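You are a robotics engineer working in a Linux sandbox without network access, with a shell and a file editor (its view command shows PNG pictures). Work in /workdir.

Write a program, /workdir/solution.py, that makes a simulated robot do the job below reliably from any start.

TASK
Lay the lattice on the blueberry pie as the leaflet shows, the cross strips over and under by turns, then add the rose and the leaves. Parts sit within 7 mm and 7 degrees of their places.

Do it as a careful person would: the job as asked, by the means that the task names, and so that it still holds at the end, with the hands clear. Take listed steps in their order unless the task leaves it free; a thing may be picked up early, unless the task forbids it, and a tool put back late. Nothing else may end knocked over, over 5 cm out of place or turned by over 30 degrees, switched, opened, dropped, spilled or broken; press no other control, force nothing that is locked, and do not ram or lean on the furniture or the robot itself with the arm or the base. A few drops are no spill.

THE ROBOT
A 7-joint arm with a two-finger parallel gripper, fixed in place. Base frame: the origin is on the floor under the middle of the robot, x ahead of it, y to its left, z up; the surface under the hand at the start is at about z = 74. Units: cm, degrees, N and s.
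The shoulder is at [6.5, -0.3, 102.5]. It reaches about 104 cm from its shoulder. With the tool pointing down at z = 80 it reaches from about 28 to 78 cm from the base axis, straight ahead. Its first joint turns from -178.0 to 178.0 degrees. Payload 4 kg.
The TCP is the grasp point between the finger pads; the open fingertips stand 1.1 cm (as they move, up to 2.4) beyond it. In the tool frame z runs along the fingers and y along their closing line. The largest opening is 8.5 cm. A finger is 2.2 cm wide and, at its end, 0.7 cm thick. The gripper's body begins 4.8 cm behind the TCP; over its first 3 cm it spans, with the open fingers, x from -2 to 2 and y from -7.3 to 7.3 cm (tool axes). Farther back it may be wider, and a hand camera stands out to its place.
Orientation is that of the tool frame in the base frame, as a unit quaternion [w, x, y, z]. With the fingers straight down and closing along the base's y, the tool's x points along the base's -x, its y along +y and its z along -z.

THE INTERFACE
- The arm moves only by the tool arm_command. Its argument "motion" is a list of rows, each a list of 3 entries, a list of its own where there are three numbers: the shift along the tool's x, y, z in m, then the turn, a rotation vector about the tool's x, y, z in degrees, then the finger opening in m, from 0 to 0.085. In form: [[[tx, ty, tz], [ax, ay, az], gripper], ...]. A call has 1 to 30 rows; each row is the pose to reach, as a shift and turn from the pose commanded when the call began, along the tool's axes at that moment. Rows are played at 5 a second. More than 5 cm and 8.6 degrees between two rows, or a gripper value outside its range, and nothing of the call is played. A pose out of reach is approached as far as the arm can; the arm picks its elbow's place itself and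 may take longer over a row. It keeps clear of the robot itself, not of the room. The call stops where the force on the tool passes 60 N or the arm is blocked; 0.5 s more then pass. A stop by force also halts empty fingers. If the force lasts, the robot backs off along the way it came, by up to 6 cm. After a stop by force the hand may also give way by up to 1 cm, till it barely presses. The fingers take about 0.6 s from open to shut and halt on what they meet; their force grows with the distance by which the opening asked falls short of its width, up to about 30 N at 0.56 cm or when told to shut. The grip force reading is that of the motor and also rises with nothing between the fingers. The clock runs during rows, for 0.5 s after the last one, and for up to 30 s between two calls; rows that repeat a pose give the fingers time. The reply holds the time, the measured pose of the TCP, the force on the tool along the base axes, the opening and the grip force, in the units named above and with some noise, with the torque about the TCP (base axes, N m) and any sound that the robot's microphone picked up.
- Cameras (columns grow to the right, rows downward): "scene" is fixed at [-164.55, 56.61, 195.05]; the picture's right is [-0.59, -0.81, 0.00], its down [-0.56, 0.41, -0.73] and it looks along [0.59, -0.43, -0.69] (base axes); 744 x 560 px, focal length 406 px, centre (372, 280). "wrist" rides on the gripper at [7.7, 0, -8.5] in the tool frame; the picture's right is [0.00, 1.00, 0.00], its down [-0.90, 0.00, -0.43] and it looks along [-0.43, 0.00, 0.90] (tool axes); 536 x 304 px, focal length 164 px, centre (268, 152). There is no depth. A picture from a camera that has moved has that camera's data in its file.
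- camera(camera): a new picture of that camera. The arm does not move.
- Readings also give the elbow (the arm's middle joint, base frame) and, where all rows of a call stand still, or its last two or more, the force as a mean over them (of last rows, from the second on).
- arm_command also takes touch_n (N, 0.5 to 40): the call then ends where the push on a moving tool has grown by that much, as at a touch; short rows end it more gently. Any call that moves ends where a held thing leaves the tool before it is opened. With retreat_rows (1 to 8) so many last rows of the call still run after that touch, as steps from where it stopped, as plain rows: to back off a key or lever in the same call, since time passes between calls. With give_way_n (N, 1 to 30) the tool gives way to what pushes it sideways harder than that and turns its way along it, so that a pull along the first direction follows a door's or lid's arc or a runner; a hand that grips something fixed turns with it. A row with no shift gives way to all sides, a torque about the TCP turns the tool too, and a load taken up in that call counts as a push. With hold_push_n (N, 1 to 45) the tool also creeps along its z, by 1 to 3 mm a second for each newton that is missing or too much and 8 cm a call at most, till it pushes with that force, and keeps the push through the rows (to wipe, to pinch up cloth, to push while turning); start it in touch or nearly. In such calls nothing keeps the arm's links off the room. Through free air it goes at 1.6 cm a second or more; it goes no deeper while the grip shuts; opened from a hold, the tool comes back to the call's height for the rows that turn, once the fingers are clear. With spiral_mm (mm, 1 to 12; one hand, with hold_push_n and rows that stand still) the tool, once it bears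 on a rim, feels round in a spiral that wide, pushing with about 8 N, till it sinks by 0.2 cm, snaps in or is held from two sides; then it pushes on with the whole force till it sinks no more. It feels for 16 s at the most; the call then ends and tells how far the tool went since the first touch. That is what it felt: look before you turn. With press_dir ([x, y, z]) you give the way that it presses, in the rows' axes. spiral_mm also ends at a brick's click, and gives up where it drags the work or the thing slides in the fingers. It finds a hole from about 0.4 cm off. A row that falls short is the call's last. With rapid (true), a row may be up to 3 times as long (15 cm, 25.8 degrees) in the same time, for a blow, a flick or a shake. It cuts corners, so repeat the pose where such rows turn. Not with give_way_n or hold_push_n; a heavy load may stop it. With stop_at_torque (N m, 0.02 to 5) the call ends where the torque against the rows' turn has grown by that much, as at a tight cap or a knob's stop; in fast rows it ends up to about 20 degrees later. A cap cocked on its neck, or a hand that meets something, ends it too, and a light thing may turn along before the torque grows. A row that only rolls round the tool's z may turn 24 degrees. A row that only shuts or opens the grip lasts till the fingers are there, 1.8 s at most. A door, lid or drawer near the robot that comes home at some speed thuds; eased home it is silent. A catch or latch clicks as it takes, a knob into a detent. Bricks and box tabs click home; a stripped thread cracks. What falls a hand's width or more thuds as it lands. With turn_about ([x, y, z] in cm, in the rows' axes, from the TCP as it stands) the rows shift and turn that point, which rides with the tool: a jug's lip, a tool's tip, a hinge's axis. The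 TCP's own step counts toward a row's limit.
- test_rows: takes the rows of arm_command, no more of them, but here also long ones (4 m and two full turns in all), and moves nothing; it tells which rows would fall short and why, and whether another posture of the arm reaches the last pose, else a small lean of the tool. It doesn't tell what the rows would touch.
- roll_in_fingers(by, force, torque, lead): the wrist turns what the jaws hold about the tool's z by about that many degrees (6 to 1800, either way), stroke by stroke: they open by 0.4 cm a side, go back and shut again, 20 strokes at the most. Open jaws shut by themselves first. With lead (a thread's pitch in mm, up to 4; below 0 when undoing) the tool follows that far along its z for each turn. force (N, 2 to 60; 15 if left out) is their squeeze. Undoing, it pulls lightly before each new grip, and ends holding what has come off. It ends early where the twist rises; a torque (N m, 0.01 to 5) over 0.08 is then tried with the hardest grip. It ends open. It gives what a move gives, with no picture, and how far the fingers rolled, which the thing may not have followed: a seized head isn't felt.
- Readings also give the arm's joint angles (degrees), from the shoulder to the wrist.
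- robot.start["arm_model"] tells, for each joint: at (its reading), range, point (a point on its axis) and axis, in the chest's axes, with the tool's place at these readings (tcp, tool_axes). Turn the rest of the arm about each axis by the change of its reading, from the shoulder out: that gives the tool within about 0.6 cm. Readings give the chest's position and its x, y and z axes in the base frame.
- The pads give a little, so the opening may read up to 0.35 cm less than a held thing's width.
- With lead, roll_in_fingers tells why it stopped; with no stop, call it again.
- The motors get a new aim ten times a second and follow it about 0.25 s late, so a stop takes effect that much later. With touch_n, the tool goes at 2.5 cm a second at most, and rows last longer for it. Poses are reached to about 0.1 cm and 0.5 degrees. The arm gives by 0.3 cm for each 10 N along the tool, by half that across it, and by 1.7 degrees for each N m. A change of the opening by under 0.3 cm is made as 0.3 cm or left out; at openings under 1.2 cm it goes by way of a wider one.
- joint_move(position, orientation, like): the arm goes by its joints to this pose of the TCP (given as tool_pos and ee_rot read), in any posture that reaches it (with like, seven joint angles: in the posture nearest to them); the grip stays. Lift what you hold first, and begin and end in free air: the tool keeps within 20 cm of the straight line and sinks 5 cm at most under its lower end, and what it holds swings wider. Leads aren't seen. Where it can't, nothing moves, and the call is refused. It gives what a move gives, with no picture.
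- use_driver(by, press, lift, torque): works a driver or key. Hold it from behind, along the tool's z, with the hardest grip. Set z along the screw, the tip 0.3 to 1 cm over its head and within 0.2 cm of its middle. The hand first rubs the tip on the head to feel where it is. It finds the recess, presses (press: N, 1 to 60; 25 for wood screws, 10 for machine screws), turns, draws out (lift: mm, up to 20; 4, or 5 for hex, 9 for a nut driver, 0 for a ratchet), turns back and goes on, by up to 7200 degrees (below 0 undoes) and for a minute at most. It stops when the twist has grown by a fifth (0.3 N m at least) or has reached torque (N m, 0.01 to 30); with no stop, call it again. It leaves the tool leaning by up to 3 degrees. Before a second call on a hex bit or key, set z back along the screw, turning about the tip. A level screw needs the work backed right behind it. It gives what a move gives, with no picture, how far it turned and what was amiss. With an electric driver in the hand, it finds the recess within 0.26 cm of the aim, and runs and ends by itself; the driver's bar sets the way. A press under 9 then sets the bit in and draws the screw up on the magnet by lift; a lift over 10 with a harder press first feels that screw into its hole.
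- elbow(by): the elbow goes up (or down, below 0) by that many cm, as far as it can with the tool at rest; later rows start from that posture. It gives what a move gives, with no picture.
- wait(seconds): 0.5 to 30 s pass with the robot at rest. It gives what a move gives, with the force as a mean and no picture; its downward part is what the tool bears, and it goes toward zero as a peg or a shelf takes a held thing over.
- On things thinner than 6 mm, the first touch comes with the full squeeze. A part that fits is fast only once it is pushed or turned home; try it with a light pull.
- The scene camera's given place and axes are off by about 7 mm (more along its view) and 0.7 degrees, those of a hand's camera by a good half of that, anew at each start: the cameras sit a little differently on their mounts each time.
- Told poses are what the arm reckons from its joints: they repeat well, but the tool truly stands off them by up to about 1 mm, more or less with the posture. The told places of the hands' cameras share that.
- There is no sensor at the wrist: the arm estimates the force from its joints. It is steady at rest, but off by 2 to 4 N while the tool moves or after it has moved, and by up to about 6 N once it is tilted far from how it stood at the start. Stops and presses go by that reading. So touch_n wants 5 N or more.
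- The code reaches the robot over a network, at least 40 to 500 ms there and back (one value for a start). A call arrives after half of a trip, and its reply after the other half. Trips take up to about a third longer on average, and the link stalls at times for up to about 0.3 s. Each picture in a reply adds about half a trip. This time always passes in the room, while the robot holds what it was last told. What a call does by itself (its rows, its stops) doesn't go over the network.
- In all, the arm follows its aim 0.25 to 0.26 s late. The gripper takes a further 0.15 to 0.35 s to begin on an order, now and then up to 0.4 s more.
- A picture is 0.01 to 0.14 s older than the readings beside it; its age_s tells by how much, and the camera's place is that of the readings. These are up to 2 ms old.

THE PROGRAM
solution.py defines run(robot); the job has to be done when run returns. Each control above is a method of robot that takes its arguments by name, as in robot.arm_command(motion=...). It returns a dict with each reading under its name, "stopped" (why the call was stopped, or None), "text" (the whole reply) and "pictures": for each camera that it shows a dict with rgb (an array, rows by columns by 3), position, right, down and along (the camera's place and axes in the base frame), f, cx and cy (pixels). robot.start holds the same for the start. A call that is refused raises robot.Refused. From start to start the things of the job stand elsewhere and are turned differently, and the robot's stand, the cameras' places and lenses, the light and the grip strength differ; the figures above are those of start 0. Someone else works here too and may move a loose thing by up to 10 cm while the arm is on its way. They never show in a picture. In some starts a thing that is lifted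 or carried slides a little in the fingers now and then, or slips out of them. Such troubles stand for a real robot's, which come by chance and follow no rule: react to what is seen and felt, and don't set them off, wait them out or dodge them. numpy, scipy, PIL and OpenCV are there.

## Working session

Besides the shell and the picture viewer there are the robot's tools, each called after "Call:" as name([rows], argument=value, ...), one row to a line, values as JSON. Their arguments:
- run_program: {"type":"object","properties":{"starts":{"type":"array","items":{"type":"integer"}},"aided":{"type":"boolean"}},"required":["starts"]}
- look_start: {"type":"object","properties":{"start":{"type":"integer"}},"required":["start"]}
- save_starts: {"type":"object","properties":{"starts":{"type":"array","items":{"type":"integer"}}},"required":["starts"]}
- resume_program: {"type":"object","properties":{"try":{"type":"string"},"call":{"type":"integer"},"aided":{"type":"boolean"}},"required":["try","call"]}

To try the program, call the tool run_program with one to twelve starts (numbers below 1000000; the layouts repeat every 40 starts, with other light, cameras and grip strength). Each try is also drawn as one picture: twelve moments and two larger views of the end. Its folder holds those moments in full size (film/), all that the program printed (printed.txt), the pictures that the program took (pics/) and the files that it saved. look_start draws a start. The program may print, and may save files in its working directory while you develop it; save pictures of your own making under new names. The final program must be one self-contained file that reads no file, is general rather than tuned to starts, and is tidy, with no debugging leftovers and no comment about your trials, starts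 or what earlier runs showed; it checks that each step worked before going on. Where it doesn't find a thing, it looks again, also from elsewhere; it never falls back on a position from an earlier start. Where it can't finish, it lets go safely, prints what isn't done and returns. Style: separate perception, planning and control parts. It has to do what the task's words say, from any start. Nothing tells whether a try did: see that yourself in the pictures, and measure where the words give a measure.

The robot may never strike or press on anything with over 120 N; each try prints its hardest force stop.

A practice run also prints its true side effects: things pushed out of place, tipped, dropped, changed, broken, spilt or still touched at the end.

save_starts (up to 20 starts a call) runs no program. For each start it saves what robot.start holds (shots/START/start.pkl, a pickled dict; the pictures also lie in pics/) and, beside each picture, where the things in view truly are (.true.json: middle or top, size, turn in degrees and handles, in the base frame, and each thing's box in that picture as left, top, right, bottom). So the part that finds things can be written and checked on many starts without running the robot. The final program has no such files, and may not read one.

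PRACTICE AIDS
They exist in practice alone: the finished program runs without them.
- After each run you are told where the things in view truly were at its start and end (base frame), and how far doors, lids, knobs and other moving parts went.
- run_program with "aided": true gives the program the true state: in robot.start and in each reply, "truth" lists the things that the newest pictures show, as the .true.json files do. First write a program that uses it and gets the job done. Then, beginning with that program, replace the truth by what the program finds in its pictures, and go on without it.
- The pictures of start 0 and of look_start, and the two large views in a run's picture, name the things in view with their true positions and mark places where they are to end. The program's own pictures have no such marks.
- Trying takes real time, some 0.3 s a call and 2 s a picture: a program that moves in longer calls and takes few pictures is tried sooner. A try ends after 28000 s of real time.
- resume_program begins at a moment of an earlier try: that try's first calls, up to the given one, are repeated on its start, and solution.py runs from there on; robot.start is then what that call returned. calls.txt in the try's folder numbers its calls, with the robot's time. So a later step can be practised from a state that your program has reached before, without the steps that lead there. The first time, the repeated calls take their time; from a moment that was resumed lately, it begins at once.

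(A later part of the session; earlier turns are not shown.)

```bash
cd /workdir && sed -n 330,760p solution.py
```

```text
        peak = (fall > np.roll(fall, 1, axis=1)) & (fall >= np.roll(fall, -1, axis=1))
        merit = fall * (peak & clear & (np.abs(steps) <= span)) * (1 - 0.4 * (steps / span) ** 2)
        best, rows = np.clip(np.argmax(merit, axis=1), 1, len(steps) - 2), np.arange(len(points))
        before, top, after = (fall[rows, best + k] for k in (-1, 0, 1))
        offset = steps[best] + 0.25 * (before - after) / np.minimum(before - 2 * top + after, -1e-6)
        keep = usable & (merit[rows, best] > 0) & (top > LEAST_STEP)
        found.append([column[keep] for column in (points, pixels + offset[:, None] * normals, normals, scale)])
        in_sight += usable.sum()
    return Edges(view, *(np.concatenate(column) for column in zip(*found)), in_sight)


def solve(residuals, start, spread, prior, softness, rounds):
    """Robust least squares; each unknown is held to its prior within its spread (0: fixed)."""
    values = np.array(start, float)
    free = np.flatnonzero(spread)
    stiffness = 1 / np.asarray(spread, float)[free] ** 2
    for _ in range(rounds):
        now = residuals(values)
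        slopes = np.stack([(residuals(values + 1e-3 * np.eye(len(values))[i]) - now) / 1e-3 for i in free], axis=1)
        weighted = slopes.T / (1 + (now / softness) ** 2) ** 2
        normal = weighted @ slopes + np.diag(stiffness)
        values[free] -= np.linalg.solve(normal, weighted @ now + stiffness * (values - prior)[free])
    return values


@dataclass(eq=False)
class Fit(Thing):
    agreeing: int  # edge points that bear the pose out
    in_sight: int  # edge points that could be looked for

    @property
    def support(self):
        return self.agreeing / max(self.in_sight, 12)


def level_spread(kind):
    """How far a thing that lies level at a known height may be from the guess, in its own axes."""
    return np.array([3.0, 3.0, 0, 0 if kind.is_round else 15.0, 0, 0])


def loose_spread(kind):
    """The same for a part that may lie at any height and slope."""
    return level_spread(kind) + ([0, 0, 2.0, 0, 0, 0] if kind.is_round else [0, 0, 2.0, 0, 8.0, 12.0])


def fit_pose(views, kind, guess, spread):
    """Bring the outline of a thing onto its edges in the views, beginning at a guess."""
    along, across = direction(guess[3]), direction(guess[3] + 90)

    def changed(by):
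        return guess + np.r_[by[0] * along + by[1] * across + by[2] * UP, by[3:]]

    change = np.zeros(6)
    for reach in (0.9, 0.5, 0.3):
        edges = [trace_edges(view, kind, changed(change), reach) for view in views]
        change = solve(lambda by: np.concatenate([e.misfit(changed(by)) / e.noise for e in edges]),
                       change, spread, np.zeros(6), softness=1.5 + 7 * reach, rounds=5)
    pose = changed(change)
    return Fit(kind, pose, sum(e.agreeing(pose) for e in edges), sum(e.in_sight for e in edges))


def agreement(view, thing):
    """The share of a thing's outline that the view shows where its pose puts it."""
    edges = trace_edges(view, thing.kind, thing.pose, 0.3)
    return edges.agreeing(thing.pose) / max(edges.in_sight, 1)


def is_gone(view, thing):
    """Whether the view has a thing's spot well in sight and shows that it has left."""
    fit = fit_pose([view], thing.kind, thing.pose, level_spread(thing.kind))
    well_seen = fit.in_sight > 0.6 * sum(len(rim.points) for rim in thing.kind.rims)
    return well_seen and (fit.support < 0.4 or distance(fit.pose, thing.pose) > 1.0)


def guesses_in_depth(view, thing):
    """Poses at other heights and slopes that would look much the same in that view."""
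    eye = view.frame()[0]
    sight = (thing.pose[:3] - eye) / (thing.pose[2] - eye[2])
    return [np.r_[thing.pose[:3] + rise * sight, thing.pose[3], pitch, 0]
            for rise in (0, -0.9, 0.9, -1.8, 1.8) for pitch in ((0, -11, 11) if thing.kind.is_strip else (0,))]


def end_overrun(view, kind, pose, end):
    """How far a strip's end (+1 or -1) lies beyond where the pose puts it; NaN where it isn't seen.

    Even on other dough the end shows, as the first sharp change of brightness on the way outward."""
    steps = np.arange(-4.5, 3.5, 0.04)
    lanes = np.broadcast_arrays(end * (kind.length / 2 + steps[:, None]), np.linspace(-0.8, 0.8, 11), 0.0)
    pixels = view.project(to_world(pose, np.stack(lanes, axis=-1)))
    light = np.log(view.sample(view.channels["light"], pixels) + 10).mean(axis=1)
    slope = np.abs(gaussian_filter1d(light, 2.0, order=1, mode="nearest")) / 0.04
    seen = np.logical_and.accumulate(view.sample(view.clear, pixels).min(axis=1) > 0.99)
    peaks = np.flatnonzero((slope[:-3] > 0.38) & (slope[:-3] >= np.max([slope[1:-2], slope[2:-1]], axis=0)) & seen[3:])
    return steps[peaks[0]] if len(peaks) and peaks[0] > 5 else np.nan


def midrib_turn(view, pose):
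    """The turn that brings a leaf's pose onto its dark midrib; 0 where that is too faint."""
    turns, along, across = np.arange(-12, 12.1, 0.5), np.linspace(-1.55, 1.55, 32), np.arange(-0.45, 0.46, 0.03)
    lines = (along[:, None] * direction_grid(turns)[:, None, None]
             + across[:, None, None] * direction_grid(turns + 90)[:, None, None])
    pixels = view.project(to_world(pose, np.pad(lines, [(0, 0)] * 3 + [(0, 1)])))
    light = view.sample(view.channels["light"], pixels).mean(axis=-1)
    darkness = (light[:, :-12] + light[:, 12:] - 2 * light[:, 6:-6]).max(axis=1)
    return turns[np.argmax(gaussian_filter1d(darkness, 2))] if darkness.max() > 12 else 0.0


def best_fit(views, kind, guesses, spread):
    return max((fit_pose(views, kind, guess, spread) for guess in guesses), key=lambda fit: fit.agreeing * fit.support)


def measure(views, kind, guesses, spread, others):
    """The best fit of a part among other things, sharpened by its ends or its midrib in the first view."""
    masked = [view.without([thing for thing in others if thing.kind.colour == kind.colour]) for view in views]
    fit = best_fit(masked, kind, guesses, spread)
    if kind is LEAF:
        fit.pose[3] += midrib_turn(views[0], fit.pose)
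    elif kind.is_strip:
        if spread[0] and fit.support < 0.95:  # the sides alone also fit a strip that lies far along itself
            other = best_fit(masked, kind, [slid(fit.pose, by) for by in (-10, -7, -4, 4, 7, 10)], spread)
            fit = other if other.support > fit.support + 0.04 and other.agreeing > 0.95 * fit.agreeing else fit
        side = np.sign(to_local(fit.pose, views[0].frame()[0])[0])
        near, far = (end_overrun(views[0], kind, fit.pose, end) for end in (side, -side))
        if abs(near + far) > 4.5:  # a strip of the other length
            return Fit(kind, fit.pose, 0, fit.in_sight)
        shift = (near - far) / 2 if abs(near + far) < 0.5 else -far if np.isnan(near) else near
        fit.pose = slid(fit.pose, side * np.nan_to_num(shift))
        if abs(shift) > 0.3:
            fit = fit_pose(masked, kind, fit.pose, spread * [0, 1, 1, 1, 1, 1])
    return fit


def find_in_hand(view, kind, expected, others):
    """Pose of a part that may have slid or sagged between the pads, or None where it is gone."""
    sliding = np.array([0 if kind.is_strip else 1.5, 0.03, 0, 0, 0, 0])  # a strip's slide shows only at its ends
    slides = (0,) if kind.is_strip else (0, -0.8, 0.8, -1.5, 1.5)
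    level = measure([view], kind, [slid(expected, by) for by in slides], sliding, others)
    pitches = (0, -8, 8, -16, 16) if kind.is_strip and level.support < 0.6 else (0,)
    start = level.pose if level.support > 0.3 else expected
    sagged = measure([view], kind, [start + [0, 0, 0, 0, pitch, 0] for pitch in pitches],
                     sliding + [0, 0, 0.5, 0, 4.0 * kind.is_strip, 0], others)
    if sagged.support < 0.55 or abs(sagged.pose[2] - expected[2]) > 1.2:
        return None
    if level.support < 0.6:
        return sagged.pose
    return level.pose if distance(level.pose, expected) > 0.3 or abs(level.pose[3] - expected[3]) > 2.5 else expected


def calibrate(camera, views, things):
    """Find the error of the camera's mount, and the things' poses, that make the views agree."""
    values = np.concatenate([camera.mount] + [thing.pose for thing in things])
    spread = np.concatenate([[0.5, 0.5, 0.8, 0.5, 0.5, 0.5]] + [level_spread(thing.kind) for thing in things])
    prior = np.r_[np.zeros(6), values[6:]]
    slots = [slice(6 + 6 * i, 12 + 6 * i) for i in range(len(things))]
    for reach in (1.0, 0.7, 0.45, 0.3):
        edges = [(slot, trace_edges(view, thing.kind, values[slot], reach))
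                 for slot, thing in zip(slots, things) for view in views]
        values = solve(lambda v: np.concatenate([e.misfit(v[slot], v[:6]) / e.noise for slot, e in edges]),
                       values, spread, prior, softness=1.5 + 7 * reach, rounds=3)
        camera.mount = values[:6]
        for view in views:
            view.refresh()
    for slot, thing in zip(slots, things):
        thing.pose = values[slot]


def balance_colours(camera, view):
    """Set the gains so that the grey counter, most of the picture's mid tones, comes out neutral."""
    pixels = view.rgb[view.clear > 0]
    light = pixels.mean(axis=1)
    grey = pixels[(np.ptp(pixels, axis=1) < 0.2 * light) & (light > np.percentile(light, 45)) & (light < 235)]
    if len(grey) > 500:
        tint = np.median(grey / grey.mean(axis=1, keepdims=True), axis=0)
        camera.gains = np.clip(135 / np.median(grey), 0.75, 1.5) / tint
    view.refresh()


def masked_mean(image, seen, kernel):
    """Mean of the seen cells under the kernel at each place, and the share of it that is seen."""
    kernel = kernel.astype(np.float32) / kernel.sum()
    share = cv2.filter2D(seen.astype(np.float32), -1, kernel, borderType=cv2.BORDER_CONSTANT)
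    total = cv2.filter2D(np.float32(image * seen), -1, kernel, borderType=cv2.BORDER_CONSTANT)
    return total / np.maximum(share, 1e-3), share


def spot_pie(view):
    """Rough pose of the pie: a ring of dough round a dark filling, its yaw from the teal handles."""
    plan = Plan(view.tool_position, CRUST_Z, 60, 0.4)
    dough, seen = plan.lay(view, np.clip(view.channels["dough"], 0, 70))
    radius = np.hypot(*np.mgrid[-40:41, -40:41]) * plan.cell
    crust, crust_seen = masked_mean(dough, seen, (radius > FILLING_RADIUS) & (radius < CRUST_RADIUS))
    around, _ = masked_mean(dough, seen, (radius > CRUST_RADIUS + 0.3) & (radius < CRUST_RADIUS + 2))
    filling, _ = masked_mean(dough, seen, radius < FILLING_RADIUS - 0.5)
    score = (crust - 0.65 * around - 0.35 * filling) * np.minimum(crust_seen / 0.5, 1)
    best = np.unravel_index(np.argmax(score), score.shape)
    if score[best] < 20:
        return None
    centre = plan.points[best]
    angles = np.arange(360)
    ring = np.linspace(13.7, 15.2, 6)[:, None, None] * direction_grid(angles) + centre[:2]
    pixels = view.project(np.dstack([ring, np.full(ring.shape[:2], HANDLE_Z)]))
    teal = np.clip(view.sample(view.channels["teal"], pixels) - 8, 0, 25) * view.sample(view.clear, pixels)
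    teal = gaussian_filter1d(teal.mean(axis=0).reshape(2, 180).sum(axis=0), 8, mode="wrap")
    return flat_pose(*centre, float(np.argmax(teal)))


def likeness(view, colour):
    """For each pixel, from 0 to 1, how much it looks like pale dough or like glazed pastry."""
    warmth, yellow = (cv2.GaussianBlur(view.channels[name], (0, 0), 0.7) for name in ("warmth", "yellow"))
    glazed = np.clip((warmth - 33) / 12, 0, 1)
    pale = np.clip((view.channels["dough"] - 30) / 14, 0, 1) * np.clip((warmth - 1) / 6, 0, 1) * (1 - glazed)
    return (glazed if colour == "glaze" else pale) * np.clip((yellow - 0.3) / 0.15, 0, 1)


def is_plausible(view, thing):
    """Whether a thing has the colour of its kind and lies at a height where a part can rest."""
    kind = thing.kind
    face = np.linspace([-0.3 * kind.length, 0.2 * kind.width, 0], [0.3 * kind.length, -0.2 * kind.width, 0], 20)
    pixels = view.project(to_world(thing.pose, face))
    like, seen = view.sample(likeness(view, kind.colour), pixels), view.sample(view.clear, pixels)
    return TABLE_Z < thing.pose[2] < CRUST_Z + 4.5 and np.sum(like * seen) > 0.4 * np.sum(seen)


def stencils(kind, yaw, cell):
    """Masks of a thing's face and of the margins beside it and beyond its ends."""
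    size = int((kind.length / 2 + 2.0) / cell)
    grid = np.stack(np.mgrid[-size:size + 1, -size:size + 1][::-1], axis=-1) * cell
    along, across = grid @ direction_grid(yaw), grid @ direction_grid(yaw + 90)
    if kind.is_strip:
        beyond, beside = np.abs(along) - kind.length / 2, np.abs(across) - kind.width / 2
        end = (beyond > 0.3) & (beyond < 1.8) & (beside < -0.3)
        sides = (beyond < 0) & (beside > 0.4) & (beside < 1.2)
        return (beyond < 0) & (beside < -0.1), [sides, end & (along > 0), end & (along < 0)], [0.5, 0.25, 0.25]
    radius = np.hypot(along / kind.length, across / kind.width) * 2
    return radius < 0.92, [(radius > 1.05) & (radius < 1.6)], [1.2]


def spot_parts(view, kinds, z, centre, radius, least_seen):
    """Things of these kinds, all of one colour, whose tops lie near height z; the likeliest first."""
    plan = Plan(centre, z, radius + kinds[0].length / 2 + 2, 0.3 if kinds[0].is_strip else 0.2)
    image, seen = plan.lay(view, likeness(view, kinds[0].colour))
    shapes = [(kind, yaw) for kind in kinds
              for yaw in np.arange(0, 180, 3 if kind.is_strip else 180 if kind.is_round else 15)]
    best, which = np.zeros(image.shape, np.float32), np.zeros(image.shape, int)
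    for number, (kind, yaw) in enumerate(shapes):
        face, margins, weights = stencils(kind, yaw, plan.cell)
        score, share = masked_mean(image, seen, face)
        score = score - sum(w * masked_mean(image, seen, m)[0] for m, w in zip(margins, weights))
        score *= np.minimum(share / least_seen, 1) * (0.9 + 0.1 * share)
        which[score > best] = number
        best = np.maximum(best, score)
    best[np.linalg.norm(plan.points[..., :2] - centre[:2], axis=-1) > radius] = 0
    found = []
    while best.max() > 0.5 and len(found) < 20:
        index = np.unravel_index(np.argmax(best), best.shape)
        kind, yaw = shapes[which[index]]
        found.append(Thing(kind, flat_pose(*plan.points[index], yaw)))
        local = np.abs(to_local(found[-1].pose, plan.points))
        best[(local[..., 0] < kind.length * 0.7) & (local[..., 1] < kind.width)] = 0
    return found


# ======================================================================================
# Planning
# ======================================================================================

@dataclass(frozen=True, eq=False)
class Place:
    """Where a part belongs, in the pie's axes; layer counts the strips that lie under it."""
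    name: str
    kind: Kind
    x: float
    y: float
    yaw: float
    layer: int

    def pose(self, pie):
        middle = to_world(pie, [self.x, self.y, 0.5 * self.layer + self.kind.height])
        return flat_pose(*middle, pie[3] + self.yaw)

    def is_met(self, pose, pie, slack=1.0):
        """Whether a part at that pose sits well within the 7 mm and 7 degrees that are allowed."""
        target = self.pose(pie)
        turn = 0 if self.kind.is_round else abs(wrap(pose[3] - target[3], 180))
        return (distance(pose, target) < 0.42 * slack and abs(pose[2] - target[2]) < 0.5 * slack
                and turn < (2.2 if self.kind.is_strip else 4.3) * slack)


def leaflet_places():
    """The leaflet's steps 2 to 6: the cross strips lie over three strips and under the two between them."""
    pitch = 4.4
    places = [Place("bottom strip", SHORT if i else LONG, i * pitch, 0, 90, 0) for i in (0, -2, 2)]
    places += [Place("cross strip", SHORT if abs(i) == 2 else LONG, 0, i * pitch, 0, 1) for i in (0, -1, 1, -2, 2)]
    places += [Place("top strip", LONG, i * pitch, 0, 90, 2) for i in (-1, 1)]
    places += [Place("rose", ROSE, 0, 0, 0, 2)]
    places += [Place("leaf", LEAF, i * pitch, j * pitch, np.degrees(np.arctan2(j, i)), 3)
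               for j in (0, -1.5, 1.5) for i in (-1, 1)]
    return places


@dataclass(frozen=True, eq=False)
class Hand:
    """A pose of the tool: the camera looks toward heading, tilt swings the fingers that way and roll aside."""
    position: np.ndarray
    heading: float
    tilt: float = 0.0
    roll: float = 0.0

    @staticmethod
    def with_axes(position, axes):
        heading, pitch, roll = pose_of(position, axes * [-1, 1, -1])[3:]
        return Hand(position, heading, -pitch, roll)

    @property
    def axes(self):
        return axes_of([*self.position, self.heading, -self.tilt, self.roll]) * [-1, 1, -1]

    @property
    def twist(self):
        """Turn of the wrist from the middle of its range, where the camera looks back at the robot."""
        return wrap(self.heading - azimuth(self.position) - 180)

    @property
    def stretch(self):
        """Distance from the shoulder to the wrist."""
        return np.linalg.norm(self.position - 31.0 * self.axes[:, 2] - SHOULDER)

    def at_arms_length(self):
        return 25.0 < self.stretch < 72.8

    def in_reach(self):
        return self.at_arms_length() and abs(self.twist) < 130

    def shifted(self, by):
        return replace(self, position=self.position + by)

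    def at_height(self, z):
        return self.shifted((z - self.position[2]) * UP)

    def lack_of_room(self, openings, obstacles, floor, margin=0.35):
        """How far the hand has to rise for its fingers to work clear of the obstacles and the floor."""
        points = np.concatenate([hand_boxes(opening) for opening in openings])
        points = np.concatenate([points, (points[:, :4] + points[:, 4:]) / 2], axis=1).reshape(-1, 3)
        points = points @ self.axes.T + self.position
        return max(0.0, np.max(ground_under(points, obstacles, floor, margin) + TIP_CLEARANCE - points[:, 2]))

    def pose_in_hand(self, pose):
        return pose_of((pose[:3] - self.position) @ self.axes, self.axes.T @ axes_of(pose))

    def pose_in_world(self, pose):
        return pose_of(self.axes @ pose[:3] + self.position, self.axes @ axes_of(pose))


def facing(pose, heading):
    """The same thing, described so that its x points within a quarter turn of that heading."""
    if abs(wrap(pose[3] - heading)) <= 90:
        return pose
    return pose_of(pose[:3], axes_of(pose) * [-1, -1, 1])


TIP_CLEARANCE = 0.07  # between the fingertips and whatever lies under them
CARRY = 2.5           # height of a carried part over its place
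RELEASE = 0.9         # by how much the fingers open beyond a part's width to let it go
APPROACH = 1.6        # and to come down round it
TRAVEL_Z = 86.0       # the empty hand clears the finished pie at this height


def hover(kind, hand):
    """The pose over a grasp from which the camera sees the whole part."""
    return hand.shifted((8.5 if kind.is_strip else 5.5) * UP)


@dataclass(frozen=True, eq=False)
class Grasp:
    hand: Hand
    opening: float  # on the way down
    pinch: float    # holds the part with about a newton; a narrower one would dent or break it
    depth: float    # of the fingertips under the part's top


def pinching_hand(kind, pose, skew, lean, offset, depth):
    """The hand whose pads meet the part's sides that far from its middle, the fingertips that deep."""
    slant, touch = np.radians(abs(lean)), depth - 0.35 * min(kind.height, depth)
    corner = (min(touch / max(np.tan(slant), 1e-6), 2.2 * np.cos(slant)) - touch * np.tan(slant)) / 2
    hand, side = Hand.with_axes(np.zeros(3), axes_of(pose) @ Hand(np.zeros(3), skew, lean).axes), 1 if lean > 0 else -1
    low_corner = to_world(pose, [-side * corner - offset, 0, -depth])
    return hand.shifted(low_corner - hand.axes @ [1.1 * side, 0, fingertip_reach(kind.width)])


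def floor_under(part):
    return PLATE_Z if part.pose[2] - part.kind.height > TABLE_Z + 0.2 else TABLE_Z


def grasps(part, obstacles, offsets=(0.0,)):
    """Ways to pinch a part across its width at these distances from its middle, the best first.

    Parts hold best at their middle and with the fingertips past their underside. Far and very near ones
    need a leaning hand."""
    kind, options = part.kind, []
    depth = max(0.8, kind.height - 0.25)
    yaws = azimuth(part.pose) + np.arange(0, 360, 15) if kind.is_round else (part.pose[3], part.pose[3] + 180)
    leans = sorted(range(-60, 16, 3), key=abs)
    skews = (0, -8, 8, -15, 15) if kind is LEAF else (0,)
    for yaw, skew, offset in itertools.product(yaws, skews, offsets):
        pose = flat_pose(*part.pose[:3], yaw) if kind.is_round else facing(part.pose, yaw)
        hands = (pinching_hand(kind, pose, skew, lean, offset, depth) for lean in leans)
        hand = next((hand for hand in hands if hand.at_arms_length() and hover(kind, hand).at_arms_length()), None)
        if hand is None or not hand.in_reach():
            continue
        pinch = kind.width - (0.1 if kind.is_round else 0.09) + kind.width * (1 - np.cos(np.radians(skew)))
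        for play in (APPROACH, 0.8, 0.45):
            rise = hand.lack_of_room((pinch, kind.width + play), obstacles, floor_under(part), margin=play / 4)
            if depth - rise > 0.25:
                cost = (abs(hand.tilt) + 2.5 * abs(skew) + 0.05 * abs(hand.twist) + 80 * abs(offset) / kind.length
                        + 30 * rise + 3 / play)
                options.append((cost, Grasp(hand.shifted(rise * UP), kind.width + play, pinch, depth - rise)))
    return [grasp for _, grasp in sorted(options, key=lambda option: option[0])]


def held_pose(kind, pose, hand):
    """Pose of a part in the tool's axes once that hand has taken it and its pads have squared it up."""
    pose = flat_pose(*pose[:3], hand.heading) if kind.is_round else facing(pose, hand.heading)
    return hand.pose_in_hand(np.r_[pose[:5], hand.roll])


def laying_hand(kind, held, target, obstacles):
    """The hand that sets a part, held at that pose in the tool's axes, over its target; or None."""
    length = axes_of(held)[:, 0]
    tilt = -np.degrees(np.arctan2(-length[2], -length[0]))
    askew = Hand(np.zeros(3), 0, tilt).pose_in_world(held)[3]
    yaws = azimuth(target) + np.arange(0, 360, 15) if kind.is_round else (target[3], target[3] + 180)
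```

```bash
cd /workdir && sed -n 760,1280p solution.py
```

```text
    yaws = azimuth(target) + np.arange(0, 360, 15) if kind.is_round else (target[3], target[3] + 180)
    hands = [Hand(np.zeros(3), yaw - askew, tilt) for yaw in yaws]
    hands = [hand.shifted(target[:3] + 0.06 * UP - hand.axes @ held[:3]) for hand in hands]
    hands = [hand for hand in hands if hand.in_reach() and hover(kind, hand).in_reach()]
    if not hands:
        return None
    hand = min(hands, key=lambda hand: abs(hand.twist))
    return hand.shifted(hand.lack_of_room((kind.width, kind.width + RELEASE), obstacles, TABLE_Z) * UP)


def plan_grasp(part, target, obstacles):
    """The best grasp from which the part can also be laid on its target, or None.

    Where there is no room to follow a part's roll, the hand follows half of it."""
    kind = part.kind
    offsets = (0.0,) if kind.is_round else (0.0, -0.7, 0.7) + (-1.3, 1.3) * kind.is_strip
    for share in (1.0, 0.5) if part.pose[5] else (1.0,):
        for grasp in grasps(Thing(kind, part.pose * [1, 1, 1, 1, 1, share]), obstacles, offsets):
            if laying_hand(kind, held_pose(kind, part.pose, grasp.hand), target, obstacles) is not None:
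                return grasp
    return None


def settled(strip, shift, obstacles):
    """A strip after a level shift, resting on whatever is under it there; None if it would lean on an edge."""
    pose = flat_pose(*strip.pose[:3] + shift, strip.pose[3])
    floor = min(RAIL_Z, strip.pose[2] - strip.kind.height)
    spine = np.linspace(-0.5, 0.5, 25)[:, None] * [strip.kind.length, 0, 0]
    left, middle, right = (ground_under(to_world(pose, spine + [0, y, 0]), obstacles, floor, -0.3).max()
                           for y in (1.4, 0.0, -1.4))
    pose[2] = middle + strip.kind.height
    return Thing(strip.kind, pose) if max(left, right) < middle + 0.15 else None


def plan_shove(strip, target, obstacles):
    """For a strip that is hemmed in at its middle: a hold nearer an end, and the least sideways shift
    after which it can be grasped; or None."""
    holds = grasps(strip, obstacles, np.linspace(-0.5, 0.5, 21) * (strip.kind.length - 0.6))
    for way, side in itertools.product(np.arange(0.6, 4.5, 0.2), (1, -1)):
        shift = way * side * direction(strip.pose[3] + 90)
        moved = settled(strip, shift, obstacles)
        if moved and moved.pose[2] < strip.pose[2] + 0.3 and plan_grasp(moved, target, obstacles):
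            for hold in holds:
                if hold.hand.shifted(shift).lack_of_room((hold.opening,), obstacles, floor_under(strip), 0.1) < 0.05:
                    return hold, shift
    return None


def within_reach(hand):
    """That pose, moved level toward or away from the robot till the arm has room for it."""
    inward = -direction(azimuth(hand.position))
    for _ in range(40):
        if hand.stretch >= 70:
            hand = hand.shifted(inward)
        elif distance(hand.position, SHOULDER) < 28:
            hand = hand.shifted(-inward)
    return hand


def viewpoint(point, heading, height, tilt=0.0):
    """A hand at that height from which the point is in view."""
    return within_reach(Hand(np.array([point[0], point[1], height]), heading, tilt))


def looking_hand(part, obstacles):
    """A pose for a close look at a part, over the grasp that it would get if nothing were in the way."""
    options = grasps(Thing(part.kind, flat_pose(*part.pose[:4])), [])
    if not options:
        return viewpoint(part.pose, azimuth(part.pose) + 180, TRAVEL_Z + 4, -30)
    hand = hover(part.kind, options[0].hand)
    return hand.shifted(hand.shifted(-2 * UP).lack_of_room((options[0].opening,), obstacles, TABLE_Z) * UP)


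def side_step(hand):
    """A second pose beside a looking one, to judge heights by."""
    beside = [hand.shifted(6 * side * hand.axes[:, 1]).at_height(max(hand.position[2], TRAVEL_Z)) for side in (1, -1)]
    other = min(beside, key=lambda other: abs(other.stretch - 50))
    return other if other.in_reach() else within_reach(other)


def overview(pie):
    """The pose from which the pie and both racks are in view."""
    return viewpoint(to_world(pie, [0, 2, 0]), pie[3] + 90, 103)


def pie_viewpoints(pie):
    return [viewpoint(pie, pie[3] + turn, z, tilt) for turn, z, tilt in ((0, 90, -12), (90, 88, 0), (180, 90, -12))]


def lookouts(pie, hint):
    """Poses from which to search for a part: the overview, then closer ones, the nearest to the hint first."""
    spots = [hint[:3]] + sorted((to_world(pie, [x, 2, 0]) for x in (0, -17, 17, -34, 34)),
                                key=lambda spot: distance(spot, hint))
    return [overview(pie)] + [viewpoint(spot, azimuth(spot) + 180 + turn, 92, -12)
                              for k, spot in enumerate(spots) for turn in ((0, 70, -70) if k < 2 else (0,))]


# ======================================================================================
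# Control
# ======================================================================================

class Trouble(Exception):
    """The job cannot go on."""


class Arm:
    """Moves the hand through absolute poses and takes pictures."""

    def __init__(self, robot):
        self.robot, self.camera, self.opening = robot, Camera(), 8.5
        self._aim, self._turn = np.zeros(3), Rotation.identity()
        self._read(robot.start, trust=1.0)

    def _read(self, reply, trust):
        """Take in a reply; tells whether the hand is where it was sent.

        Rows count from the commanded pose. That is drawn toward the readings by the share given as trust, and
        all the way where the hand fell short."""
        w, x, y, z = reply["ee_rot"]
        position, rotation = np.array(reply["tool_pos"], float), Rotation.from_quat([x, y, z, w])
        self.hand = Hand.with_axes(position, rotation.as_matrix())
        self.width, self.joints = reply["gripper_width"], reply["joint angles"]
        shift, turn = position - self._aim, (rotation * self._turn.inv()).as_rotvec(degrees=True)
        there = not reply.get("stopped") and np.linalg.norm(shift) < 0.5 and np.linalg.norm(turn) < 1.5
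        share = trust if there else 1.0
        self._aim, self._turn = self._aim + share * shift, Rotation.from_rotvec(share * turn, degrees=True) * self._turn
        return there

    def unwind(self, hand):
        """Go to a pose in free air with the elbow up and the wrist in the middle of its range."""
        x, y, z, w = Rotation.from_matrix(hand.axes).as_quat()
        self._read(self.robot.joint_move(position=hand.position.tolist(), orientation=[w, x, y, z],
                                         like=[azimuth(hand.position), 25, 0, 90, 0, 65, hand.twist]), trust=1.0)

    def keep_posture(self):
        """Where the elbow or the forearm has swung far round, set it back in the free air near the robot."""
        if max(abs(self.joints[2]), abs(self.joints[4])) > 80:
            bearing = azimuth(self.hand.position)
            free = Hand(SHOULDER + 32 * direction(bearing) + 5 * UP, bearing + 180)
            self.move(self.hand.at_height(98), replace(self.hand, position=free.position))
            self.unwind(free)

    def move(self, *goals, opening=None, step=4.0, **options):
        """Pass through the goals in straight lines; tells whether the last one was reached."""
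        self.opening = self.opening if opening is None else opening
        path, here = [], self.hand
        for goal in goals:
            turn = goal.twist - here.twist + wrap(azimuth(goal.position) - azimuth(here.position))
            shift, turns = goal.position - here.position, np.array([turn, goal.tilt - here.tilt, goal.roll - here.roll])
            count = int(max(np.linalg.norm(shift) / step, np.abs(turns).sum() / 7.0) + 0.97)
            path += [Hand(here.position + k * shift, *([here.heading, here.tilt, here.roll] + k * turns))
                     for k in np.arange(1, count + 1) / max(count, 1)]
            here = goal
        path.append(here)
        return all(self._play(path[first:first + 22], options) for first in range(0, len(path), 22))

    def _play(self, path, options):
        back = self._turn.inv()
        rows = [[(back.apply(hand.position - self._aim) / 100).tolist(),
                 (back * Rotation.from_matrix(hand.axes)).as_rotvec(degrees=True).tolist(),
                 self.opening / 100] for hand in path]
        reply = self.robot.arm_command(motion=rows, **options)
        self._aim, self._turn = path[-1].position, Rotation.from_matrix(path[-1].axes)
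        return self._read(reply, trust=0.3)

    def travel(self, goal, height=TRAVEL_Z, opening=None):
        """Go to the goal, keeping the TCP at that height or above while it moves sideways."""
        for turning_apart in (False, True):
            up = self.hand.at_height(max(height, self.hand.position[2]))
            over = goal.at_height(max(height, goal.position[2]))
            inner, outer = sorted((up, over), key=lambda hand: distance(hand.position, SHOULDER))
            turn = [replace(outer, position=inner.position)] * turning_apart
            if self.move(up, *turn, over, goal, opening=opening):
                return
        raise Trouble("the arm is held up on its way")

    def lower(self, goal):
        """Line up over the goal and come down slowly; tells whether it got there without a touch."""
        near = goal.at_height(min(goal.position[2] + 1.5, self.hand.position[2]))
        return self.move(goal.at_height(self.hand.position[2]), near, step=3.0) and self.move(goal, step=0.5, touch_n=7)

    def rise(self, by):
        self.move(self.hand.shifted(by * UP))

    def grip(self, opening):
        self.opening = opening
        self._read(self.robot.arm_command(motion=[[[0, 0, 0], [0, 0, 0], opening / 100]]), trust=0.0)

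    def view_of(self, picture):
        return View(picture, self.camera, self.hand.position, self.hand.axes, self.width)

    def look(self, hand=None, height=TRAVEL_Z, opening=None):
        """A picture from that pose, or from where the hand is."""
        if hand is not None:
            self.travel(hand, height, opening)
        return self.view_of(self.robot.camera(camera="wrist")["pictures"]["wrist"])


# ======================================================================================
# The job
# ======================================================================================

ATTEMPTS = 9  # moves of one part, corrections included
BUMPS = 3     # times that the fingers may land on something on their way down to one part


class Job:
    """Lays the parts one by one, and looks before and after each step."""

    def __init__(self, robot):
        self.robot, self.arm = robot, Arm(robot)
        self.pie = None
        self.bench = None  # the pie's first pose; the leaflet stands behind it
        self.waiting = []  # parts seen on the racks and the counter
        self.done = []     # places that hold their part
        self.bumps = 0     # on the way down to the present part

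    def laid(self):
        return [Thing(place.kind, place.pose(self.pie.pose)) for place in self.done]

    def known(self, but=None):
        return [self.pie] + self.laid() + [thing for thing in self.waiting if thing is not but]

    # ---- finding things

    def find_pie(self, view):
        """Rough pose of the pie, its y toward the robot; where this view doesn't show it, look all round."""
        bearings = [-60, 100, -20, 60, 20]
        while (pose := spot_pie(view)) is None:
            if not bearings:
                raise Trouble("the pie is not to be seen")
            bearing = bearings.pop()
            self.arm.travel(viewpoint(42 * direction(bearing), bearing + 180, 106, self.arm.hand.tilt), 106)
            view = self.arm.look()
        return facing(pose, azimuth(pose) + 90)

    def survey(self):
        """Find the pie and the waiting parts, and calibrate the camera on them."""
        arm = self.arm
        view = arm.view_of(self.robot.start["pictures"]["wrist"])
        balance_colours(arm.camera, view)
        pose = spot_pie(view)
        arm.unwind(Hand(arm.hand.position, azimuth(arm.hand.position) + 180) if pose is None
                   else overview(facing(pose, azimuth(pose) + 90)))
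        for _ in range(5):
            view = arm.look()
            balance_colours(arm.camera, view)
            self.pie = Thing(PIE, self.find_pie(view))
            if distance(overview(self.pie.pose).position, view.tool_position) < 4:
                self.bench = self.pie.pose
                views = [view] + [arm.look(hand) for hand in pie_viewpoints(self.pie.pose)]
                self.waiting = self.take_stock(view, (LONG, SHORT))
                calibrate(arm.camera, views, [self.pie] + self.waiting)
                if all(agreement(seen, self.pie) > 0.6 for seen in views):
                    self.waiting += self.take_stock(view, (LEAF, ROSE))
                    return
                arm.camera.mount = np.zeros(6)
            arm.travel(overview(self.pie.pose))
        raise Trouble("the pie cannot be measured")

    def spot(self, view, kinds, z, radius, least_seen):
        """Likely parts round the pie, leaving out the pastry printed on the leaflet."""
        things = spot_parts(view, kinds, z, self.pie.pose, radius, least_seen)
        spots = [to_local(self.bench, thing.pose[:3]) for thing in things]
        return [thing for thing, (x, y, _) in zip(things, spots) if y > -LEAFLET_BACK or abs(x) > LEAFLET_HALF_WIDTH]

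    def take_stock(self, view, kinds):
        """The parts of these kinds that lie on the racks or, like the rose, on the counter."""
        fits = []
        for thing in self.spot(view.without([self.pie]), kinds, RAIL_Z + 0.5, 55, 0.75):
            thing.pose[2] = (TABLE_Z if thing.kind is ROSE else RAIL_Z) + thing.kind.height
            fits.append(fit_pose([view], thing.kind, thing.pose, level_spread(thing.kind)))
        return [fit for fit in fits if fit.support > 0.75 and distance(fit.pose, self.pie.pose) > CRUST_RADIUS]

    def pie_stays(self, view, covering):
        """Whether the pie still stands where it did; if not, it is found anew."""
        old = self.pie.pose
        fit = fit_pose([view.without(self.laid() + covering)], PIE, old, level_spread(PIE))
        shift, turn = distance(fit.pose, old), abs(fit.pose[3] - old[3])
        if fit.support < 0.55 or shift > 0.8 or turn > 3:  # the crimps all look alike, so the handles must show
            view = self.arm.look(overview(old), height=95)
            fit = fit_pose([view], PIE, facing(self.find_pie(view), old[3]), level_spread(PIE))
        elif shift < 0.25 and turn < 1.0:
            return True
        self.pie.pose = fit.pose
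        return False

    def look_at(self, part):
        return self.arm.look(looking_hand(part, self.known()), opening=part.kind.width + APPROACH)

    def locate(self, place, part, untouched):
        """The exact pose of a part for this place: where it is expected, near there, or else by a search."""
        if part is None:
            return self.search(place.kind, self.pie.pose)
        view = self.look_at(part)
        if distance(part.pose, self.pie.pose) < FILLING_RADIUS and not self.pie_stays(view, [part]):
            part = Thing(part.kind, place.pose(self.pie.pose))
            view = self.look_at(part)
        fit = measure([view], part.kind, [part.pose], level_spread(part.kind), self.known())
        if fit.support > 0.7 and (place.is_met(fit.pose, self.pie.pose)
                                  or untouched and distance(fit.pose, part.pose) < 1.0):
            return fit
        found = self.examine(fit, view) if fit.support > 0.4 else None
        return found or self.search(part.kind, part.pose)

    def examine(self, guess, sighting):
        """Measure a part that may lie anyhow, from above and from one side; None if it is no such part."""
        kind = guess.kind
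        for _ in range(3):
            views = [self.look_at(guess), self.arm.look(side_step(self.arm.hand))]
            fit = measure(views, kind, guesses_in_depth(sighting, guess), loose_spread(kind), self.known())
            if fit.support < 0.35:
                return None
            if distance(fit.pose, guess.pose) < 1.5 and abs(fit.pose[3] - guess.pose[3]) < 8:
                break
            guess, sighting = fit, views[0]
        fit.pose[5] *= abs(fit.pose[5]) > 8.5 and fit.support > 0.9  # any other roll is noise
        return fit if fit.support > 0.65 and is_plausible(views[0], fit) else None

    def candidates(self, view, kind):
        """What might be a part of this kind, on the pie or round it, and is not accounted for."""
        rest = view.without([thing for thing in self.known() if thing.kind.colour == kind.colour])
        lattice = max([CRUST_Z] + [thing.pose[2] for thing in self.laid() if thing.kind.is_strip])
        around = self.spot(rest, (kind,), RAIL_Z + 0.5, 52, 0.4)
        return (self.spot(rest, (kind,), lattice + 0.3, 15, 0.25)
                + [thing for thing in around if distance(thing.pose, self.pie.pose) > CRUST_RADIUS])

    def search(self, kind, hint):
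        """Look for a part that was moved or dropped, first among what is new, then among everything."""
        refuted = []
        for trust_stock in (True, False):
            self.waiting = [thing for thing in self.waiting if trust_stock or thing.kind is not kind]
            for hand in lookouts(self.pie.pose, hint):
                view = self.arm.look(hand, opening=8.5)
                if distance(hand.position, self.pie.pose) < 5 and not self.pie_stays(view, []):
                    view = self.arm.look(hand)
                self.waiting = [thing for thing in self.waiting if not is_gone(view, thing)]
                guesses = [guess for guess in self.candidates(view, kind) if grasps(guess, [])
                           and sum(distance(guess.pose, spot) < 2 for spot in refuted) < 2]
                for guess in sorted(guesses, key=lambda thing: distance(thing.pose, hint))[:3]:
                    if found := self.examine(guess, view):
                        return found
                    refuted.append(guess.pose)
        raise Trouble(f"no {kind.name} is to be found")

    def choose(self, place):
        """Take a part for this place out of the stock: the nearest strip, or the hardest leaf to reach."""
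        target = place.pose(self.pie.pose)
        parts = sorted((part for part in self.waiting if part.kind is place.kind),
                       key=lambda part: -distance(part.pose, SHOULDER) if part.kind is LEAF
                       else distance(part.pose, target))
        free = (part for part in parts if plan_grasp(part, target, self.known(but=part)))
        part = next(itertools.chain(free, parts), None)
        self.waiting = [thing for thing in self.waiting if thing is not part]
        return part

    # ---- moving things

    def put_in_place(self, place, part):
        """Move a part till a look shows it on its place."""
        self.bumps = 0
        for attempt in range(ATTEMPTS + 1):
            self.arm.keep_posture()
            part = self.locate(place, part, untouched=attempt == 0)
            if place.is_met(part.pose, self.pie.pose, slack=1.0 if attempt < 3 else 1.3):
                self.done.append(place)
                return
            if attempt < ATTEMPTS:
                part = self.advance(place, part, firmer=0.02 if attempt else 0.0)
        raise Trouble(f"the {place.name} will not stay on its place")

    def advance(self, place, part, firmer):
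        """One move toward filling the place; gives the spot where the part should be looked for next."""
        target = place.pose(self.pie.pose)
        if grasp := plan_grasp(part, target, self.known()):
            return self.transfer(place, part, grasp, firmer)
        if not self.make_room(part, target):
            self.waiting.append(part)
            raise Trouble(f"the fingers cannot get at the {part.kind.name}")
        return part

    def make_room(self, part, target):
        """Shove a part that is hemmed in, or else a waiting strip that it lies against; tells whether one moved."""
        view = self.arm.look()
        neighbours = [thing for thing in self.waiting if thing.kind.is_strip and distance(thing.pose, part.pose) < 12]
        for strip in neighbours:
            fit = measure([view], strip.kind, [strip.pose], level_spread(strip.kind), self.known(but=strip) + [part])
            strip.pose = fit.pose if fit.support > 0.7 else strip.pose
        for strip in [part] * part.kind.is_strip + neighbours:
            others = self.known(but=strip) + [part] * (strip is not part)
            if not plan_grasp(strip, target, others) and (shove := plan_shove(strip, target, others)):
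                self.shove(strip, *shove)
                return True
        return False

    def straddle(self, grasp):
        """Bring the open fingers down on both sides of a part; tells whether they got deep enough."""
        arm = self.arm
        if abs(grasp.opening - arm.opening) > 0.1:
            arm.grip(grasp.opening)
        if arm.lower(grasp.hand):
            return True
        arm.rise(0.2)
        if grasp.depth - (arm.hand.position[2] - grasp.hand.position[2]) > 0.2:
            return True
        self.bumps += 1
        if self.bumps == BUMPS:
            raise Trouble("the fingers keep landing on something")
        return False

    def shove(self, strip, hold, shift):
        """Slide a strip sideways between fingers that don't squeeze it."""
        arm = self.arm
        if self.straddle(hold):
            arm.grip(strip.kind.width + 0.08)
            before = arm.hand
            arm.move(before.shifted(shift), step=0.3, touch_n=6)
            arm.grip(hold.opening)
            strip.pose = strip.pose + np.r_[arm.hand.position - before.position, 0, 0, 0]

    def transfer(self, place, part, grasp, firmer):
        """Take the part and lay it on its place; where that can't be done, it is set down again."""
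        arm = self.arm
        if not self.straddle(grasp):
            return part
        arm.grip(grasp.pinch - firmer)
        source = arm.hand
        try:
            return self.carry(place, part)
        except (Trouble, self.robot.Refused):
            arm.travel(source.shifted(CARRY * UP))
            arm.lower(source)
            raise
        finally:
            arm.grip(part.kind.width + RELEASE)

    def carry(self, place, part):
        """Bring the gripped part down onto its place, unless it is lost on the way."""
        arm, kind = self.arm, part.kind
        held = held_pose(kind, part.pose, arm.hand)
        droop = kind.length / 2 * abs(np.sin(np.radians(part.pose[4])))
        height = max(self.laying_hand(place, held).position[2], arm.hand.position[2]) + CARRY + droop
        if distance(part.pose, place.pose(self.pie.pose)) > 4:
            held = self.check_hold(arm.look(arm.hand.at_height(height), height), kind, held)
            if held is None:
                return part
        for _ in range(4):
            hand = self.laying_hand(place, held)
            # Drawn back a little, a strip shows its end against the counter.
            view = arm.look(hand.shifted(CARRY * UP - 2.5 * kind.is_strip * direction(hand.heading)), height)
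            if self.pie_stays(view, [Thing(kind, arm.hand.pose_in_world(held))]):
                break
        else:
            raise Trouble("the pie does not stand still")
        held = self.check_hold(view, kind, held)
        if held is not None:
            arm.lower(self.laying_hand(place, held))
        return Thing(kind, place.pose(self.pie.pose))

    def laying_hand(self, place, held):
        hand = laying_hand(place.kind, held, place.pose(self.pie.pose), self.known())
        if hand is None:
            raise Trouble(f"the place of the {place.name} is out of reach")
        return hand

    def check_hold(self, view, kind, held):
        """The part's pose in the tool's axes, or None where the fingers are empty."""
        hand = self.arm.hand
        pose = find_in_hand(view, kind, hand.pose_in_world(held), self.known())
        return None if pose is None else hand.pose_in_hand(pose)

    # ---- the whole

    def review(self):
        """Look the pie over once more; places whose part is no longer right are taken off the done list."""
        views = [self.arm.look(hand, opening=8.5) for hand in pie_viewpoints(self.pie.pose)]
        if not self.pie_stays(views[-1], []):
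            views = [self.arm.look(hand) for hand in pie_viewpoints(self.pie.pose)]
        laid, wrong = self.laid(), []
        for place, part in zip(self.done, laid):
            others = [thing for thing in [self.pie] + laid
                      if thing is not part and (part.kind.is_strip or thing.kind.colour == "glaze")]
            spread = level_spread(part.kind) * [not part.kind.is_strip, 1, 1, 1, 1, 1]
            fit = fit_pose([view.without(others) for view in views], part.kind, part.pose, spread)
            if fit.support < 0.5 or not place.is_met(fit.pose, self.pie.pose, slack=1.6):
                wrong.append(place)
        self.done = [place for place in self.done if place not in wrong]
        return wrong

    def decorate(self, place, part):
        """A decoration that fails doesn't hold up the others."""
        try:
            self.put_in_place(place, part)
        except Trouble as trouble:
            print(f"Leaving out a {place.name}: {trouble}.")

    def work(self, places):
        self.survey()
        for place in places:
            step = self.put_in_place if place.kind.is_strip else self.decorate
            step(place, self.choose(place))
        for place in self.review():
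            if not place.kind.is_strip:
                self.decorate(place, Thing(place.kind, place.pose(self.pie.pose)))

    def withdraw(self):
        self.arm.move(self.arm.hand.at_height(max(self.arm.hand.position[2], 98)))


def run(robot):
    job, places = Job(robot), leaflet_places()
    try:
        job.work(places)
    except (Trouble, robot.Refused) as trouble:
        print(f"Stopped: {trouble}.")
    job.withdraw()
    missing = [f"{place.name} at ({place.x:.1f}, {place.y:.1f})" for place in places if place not in job.done]
    print("Not done: " + ", ".join(missing) if missing else "The lattice, the rose and the leaves are in place.")
```

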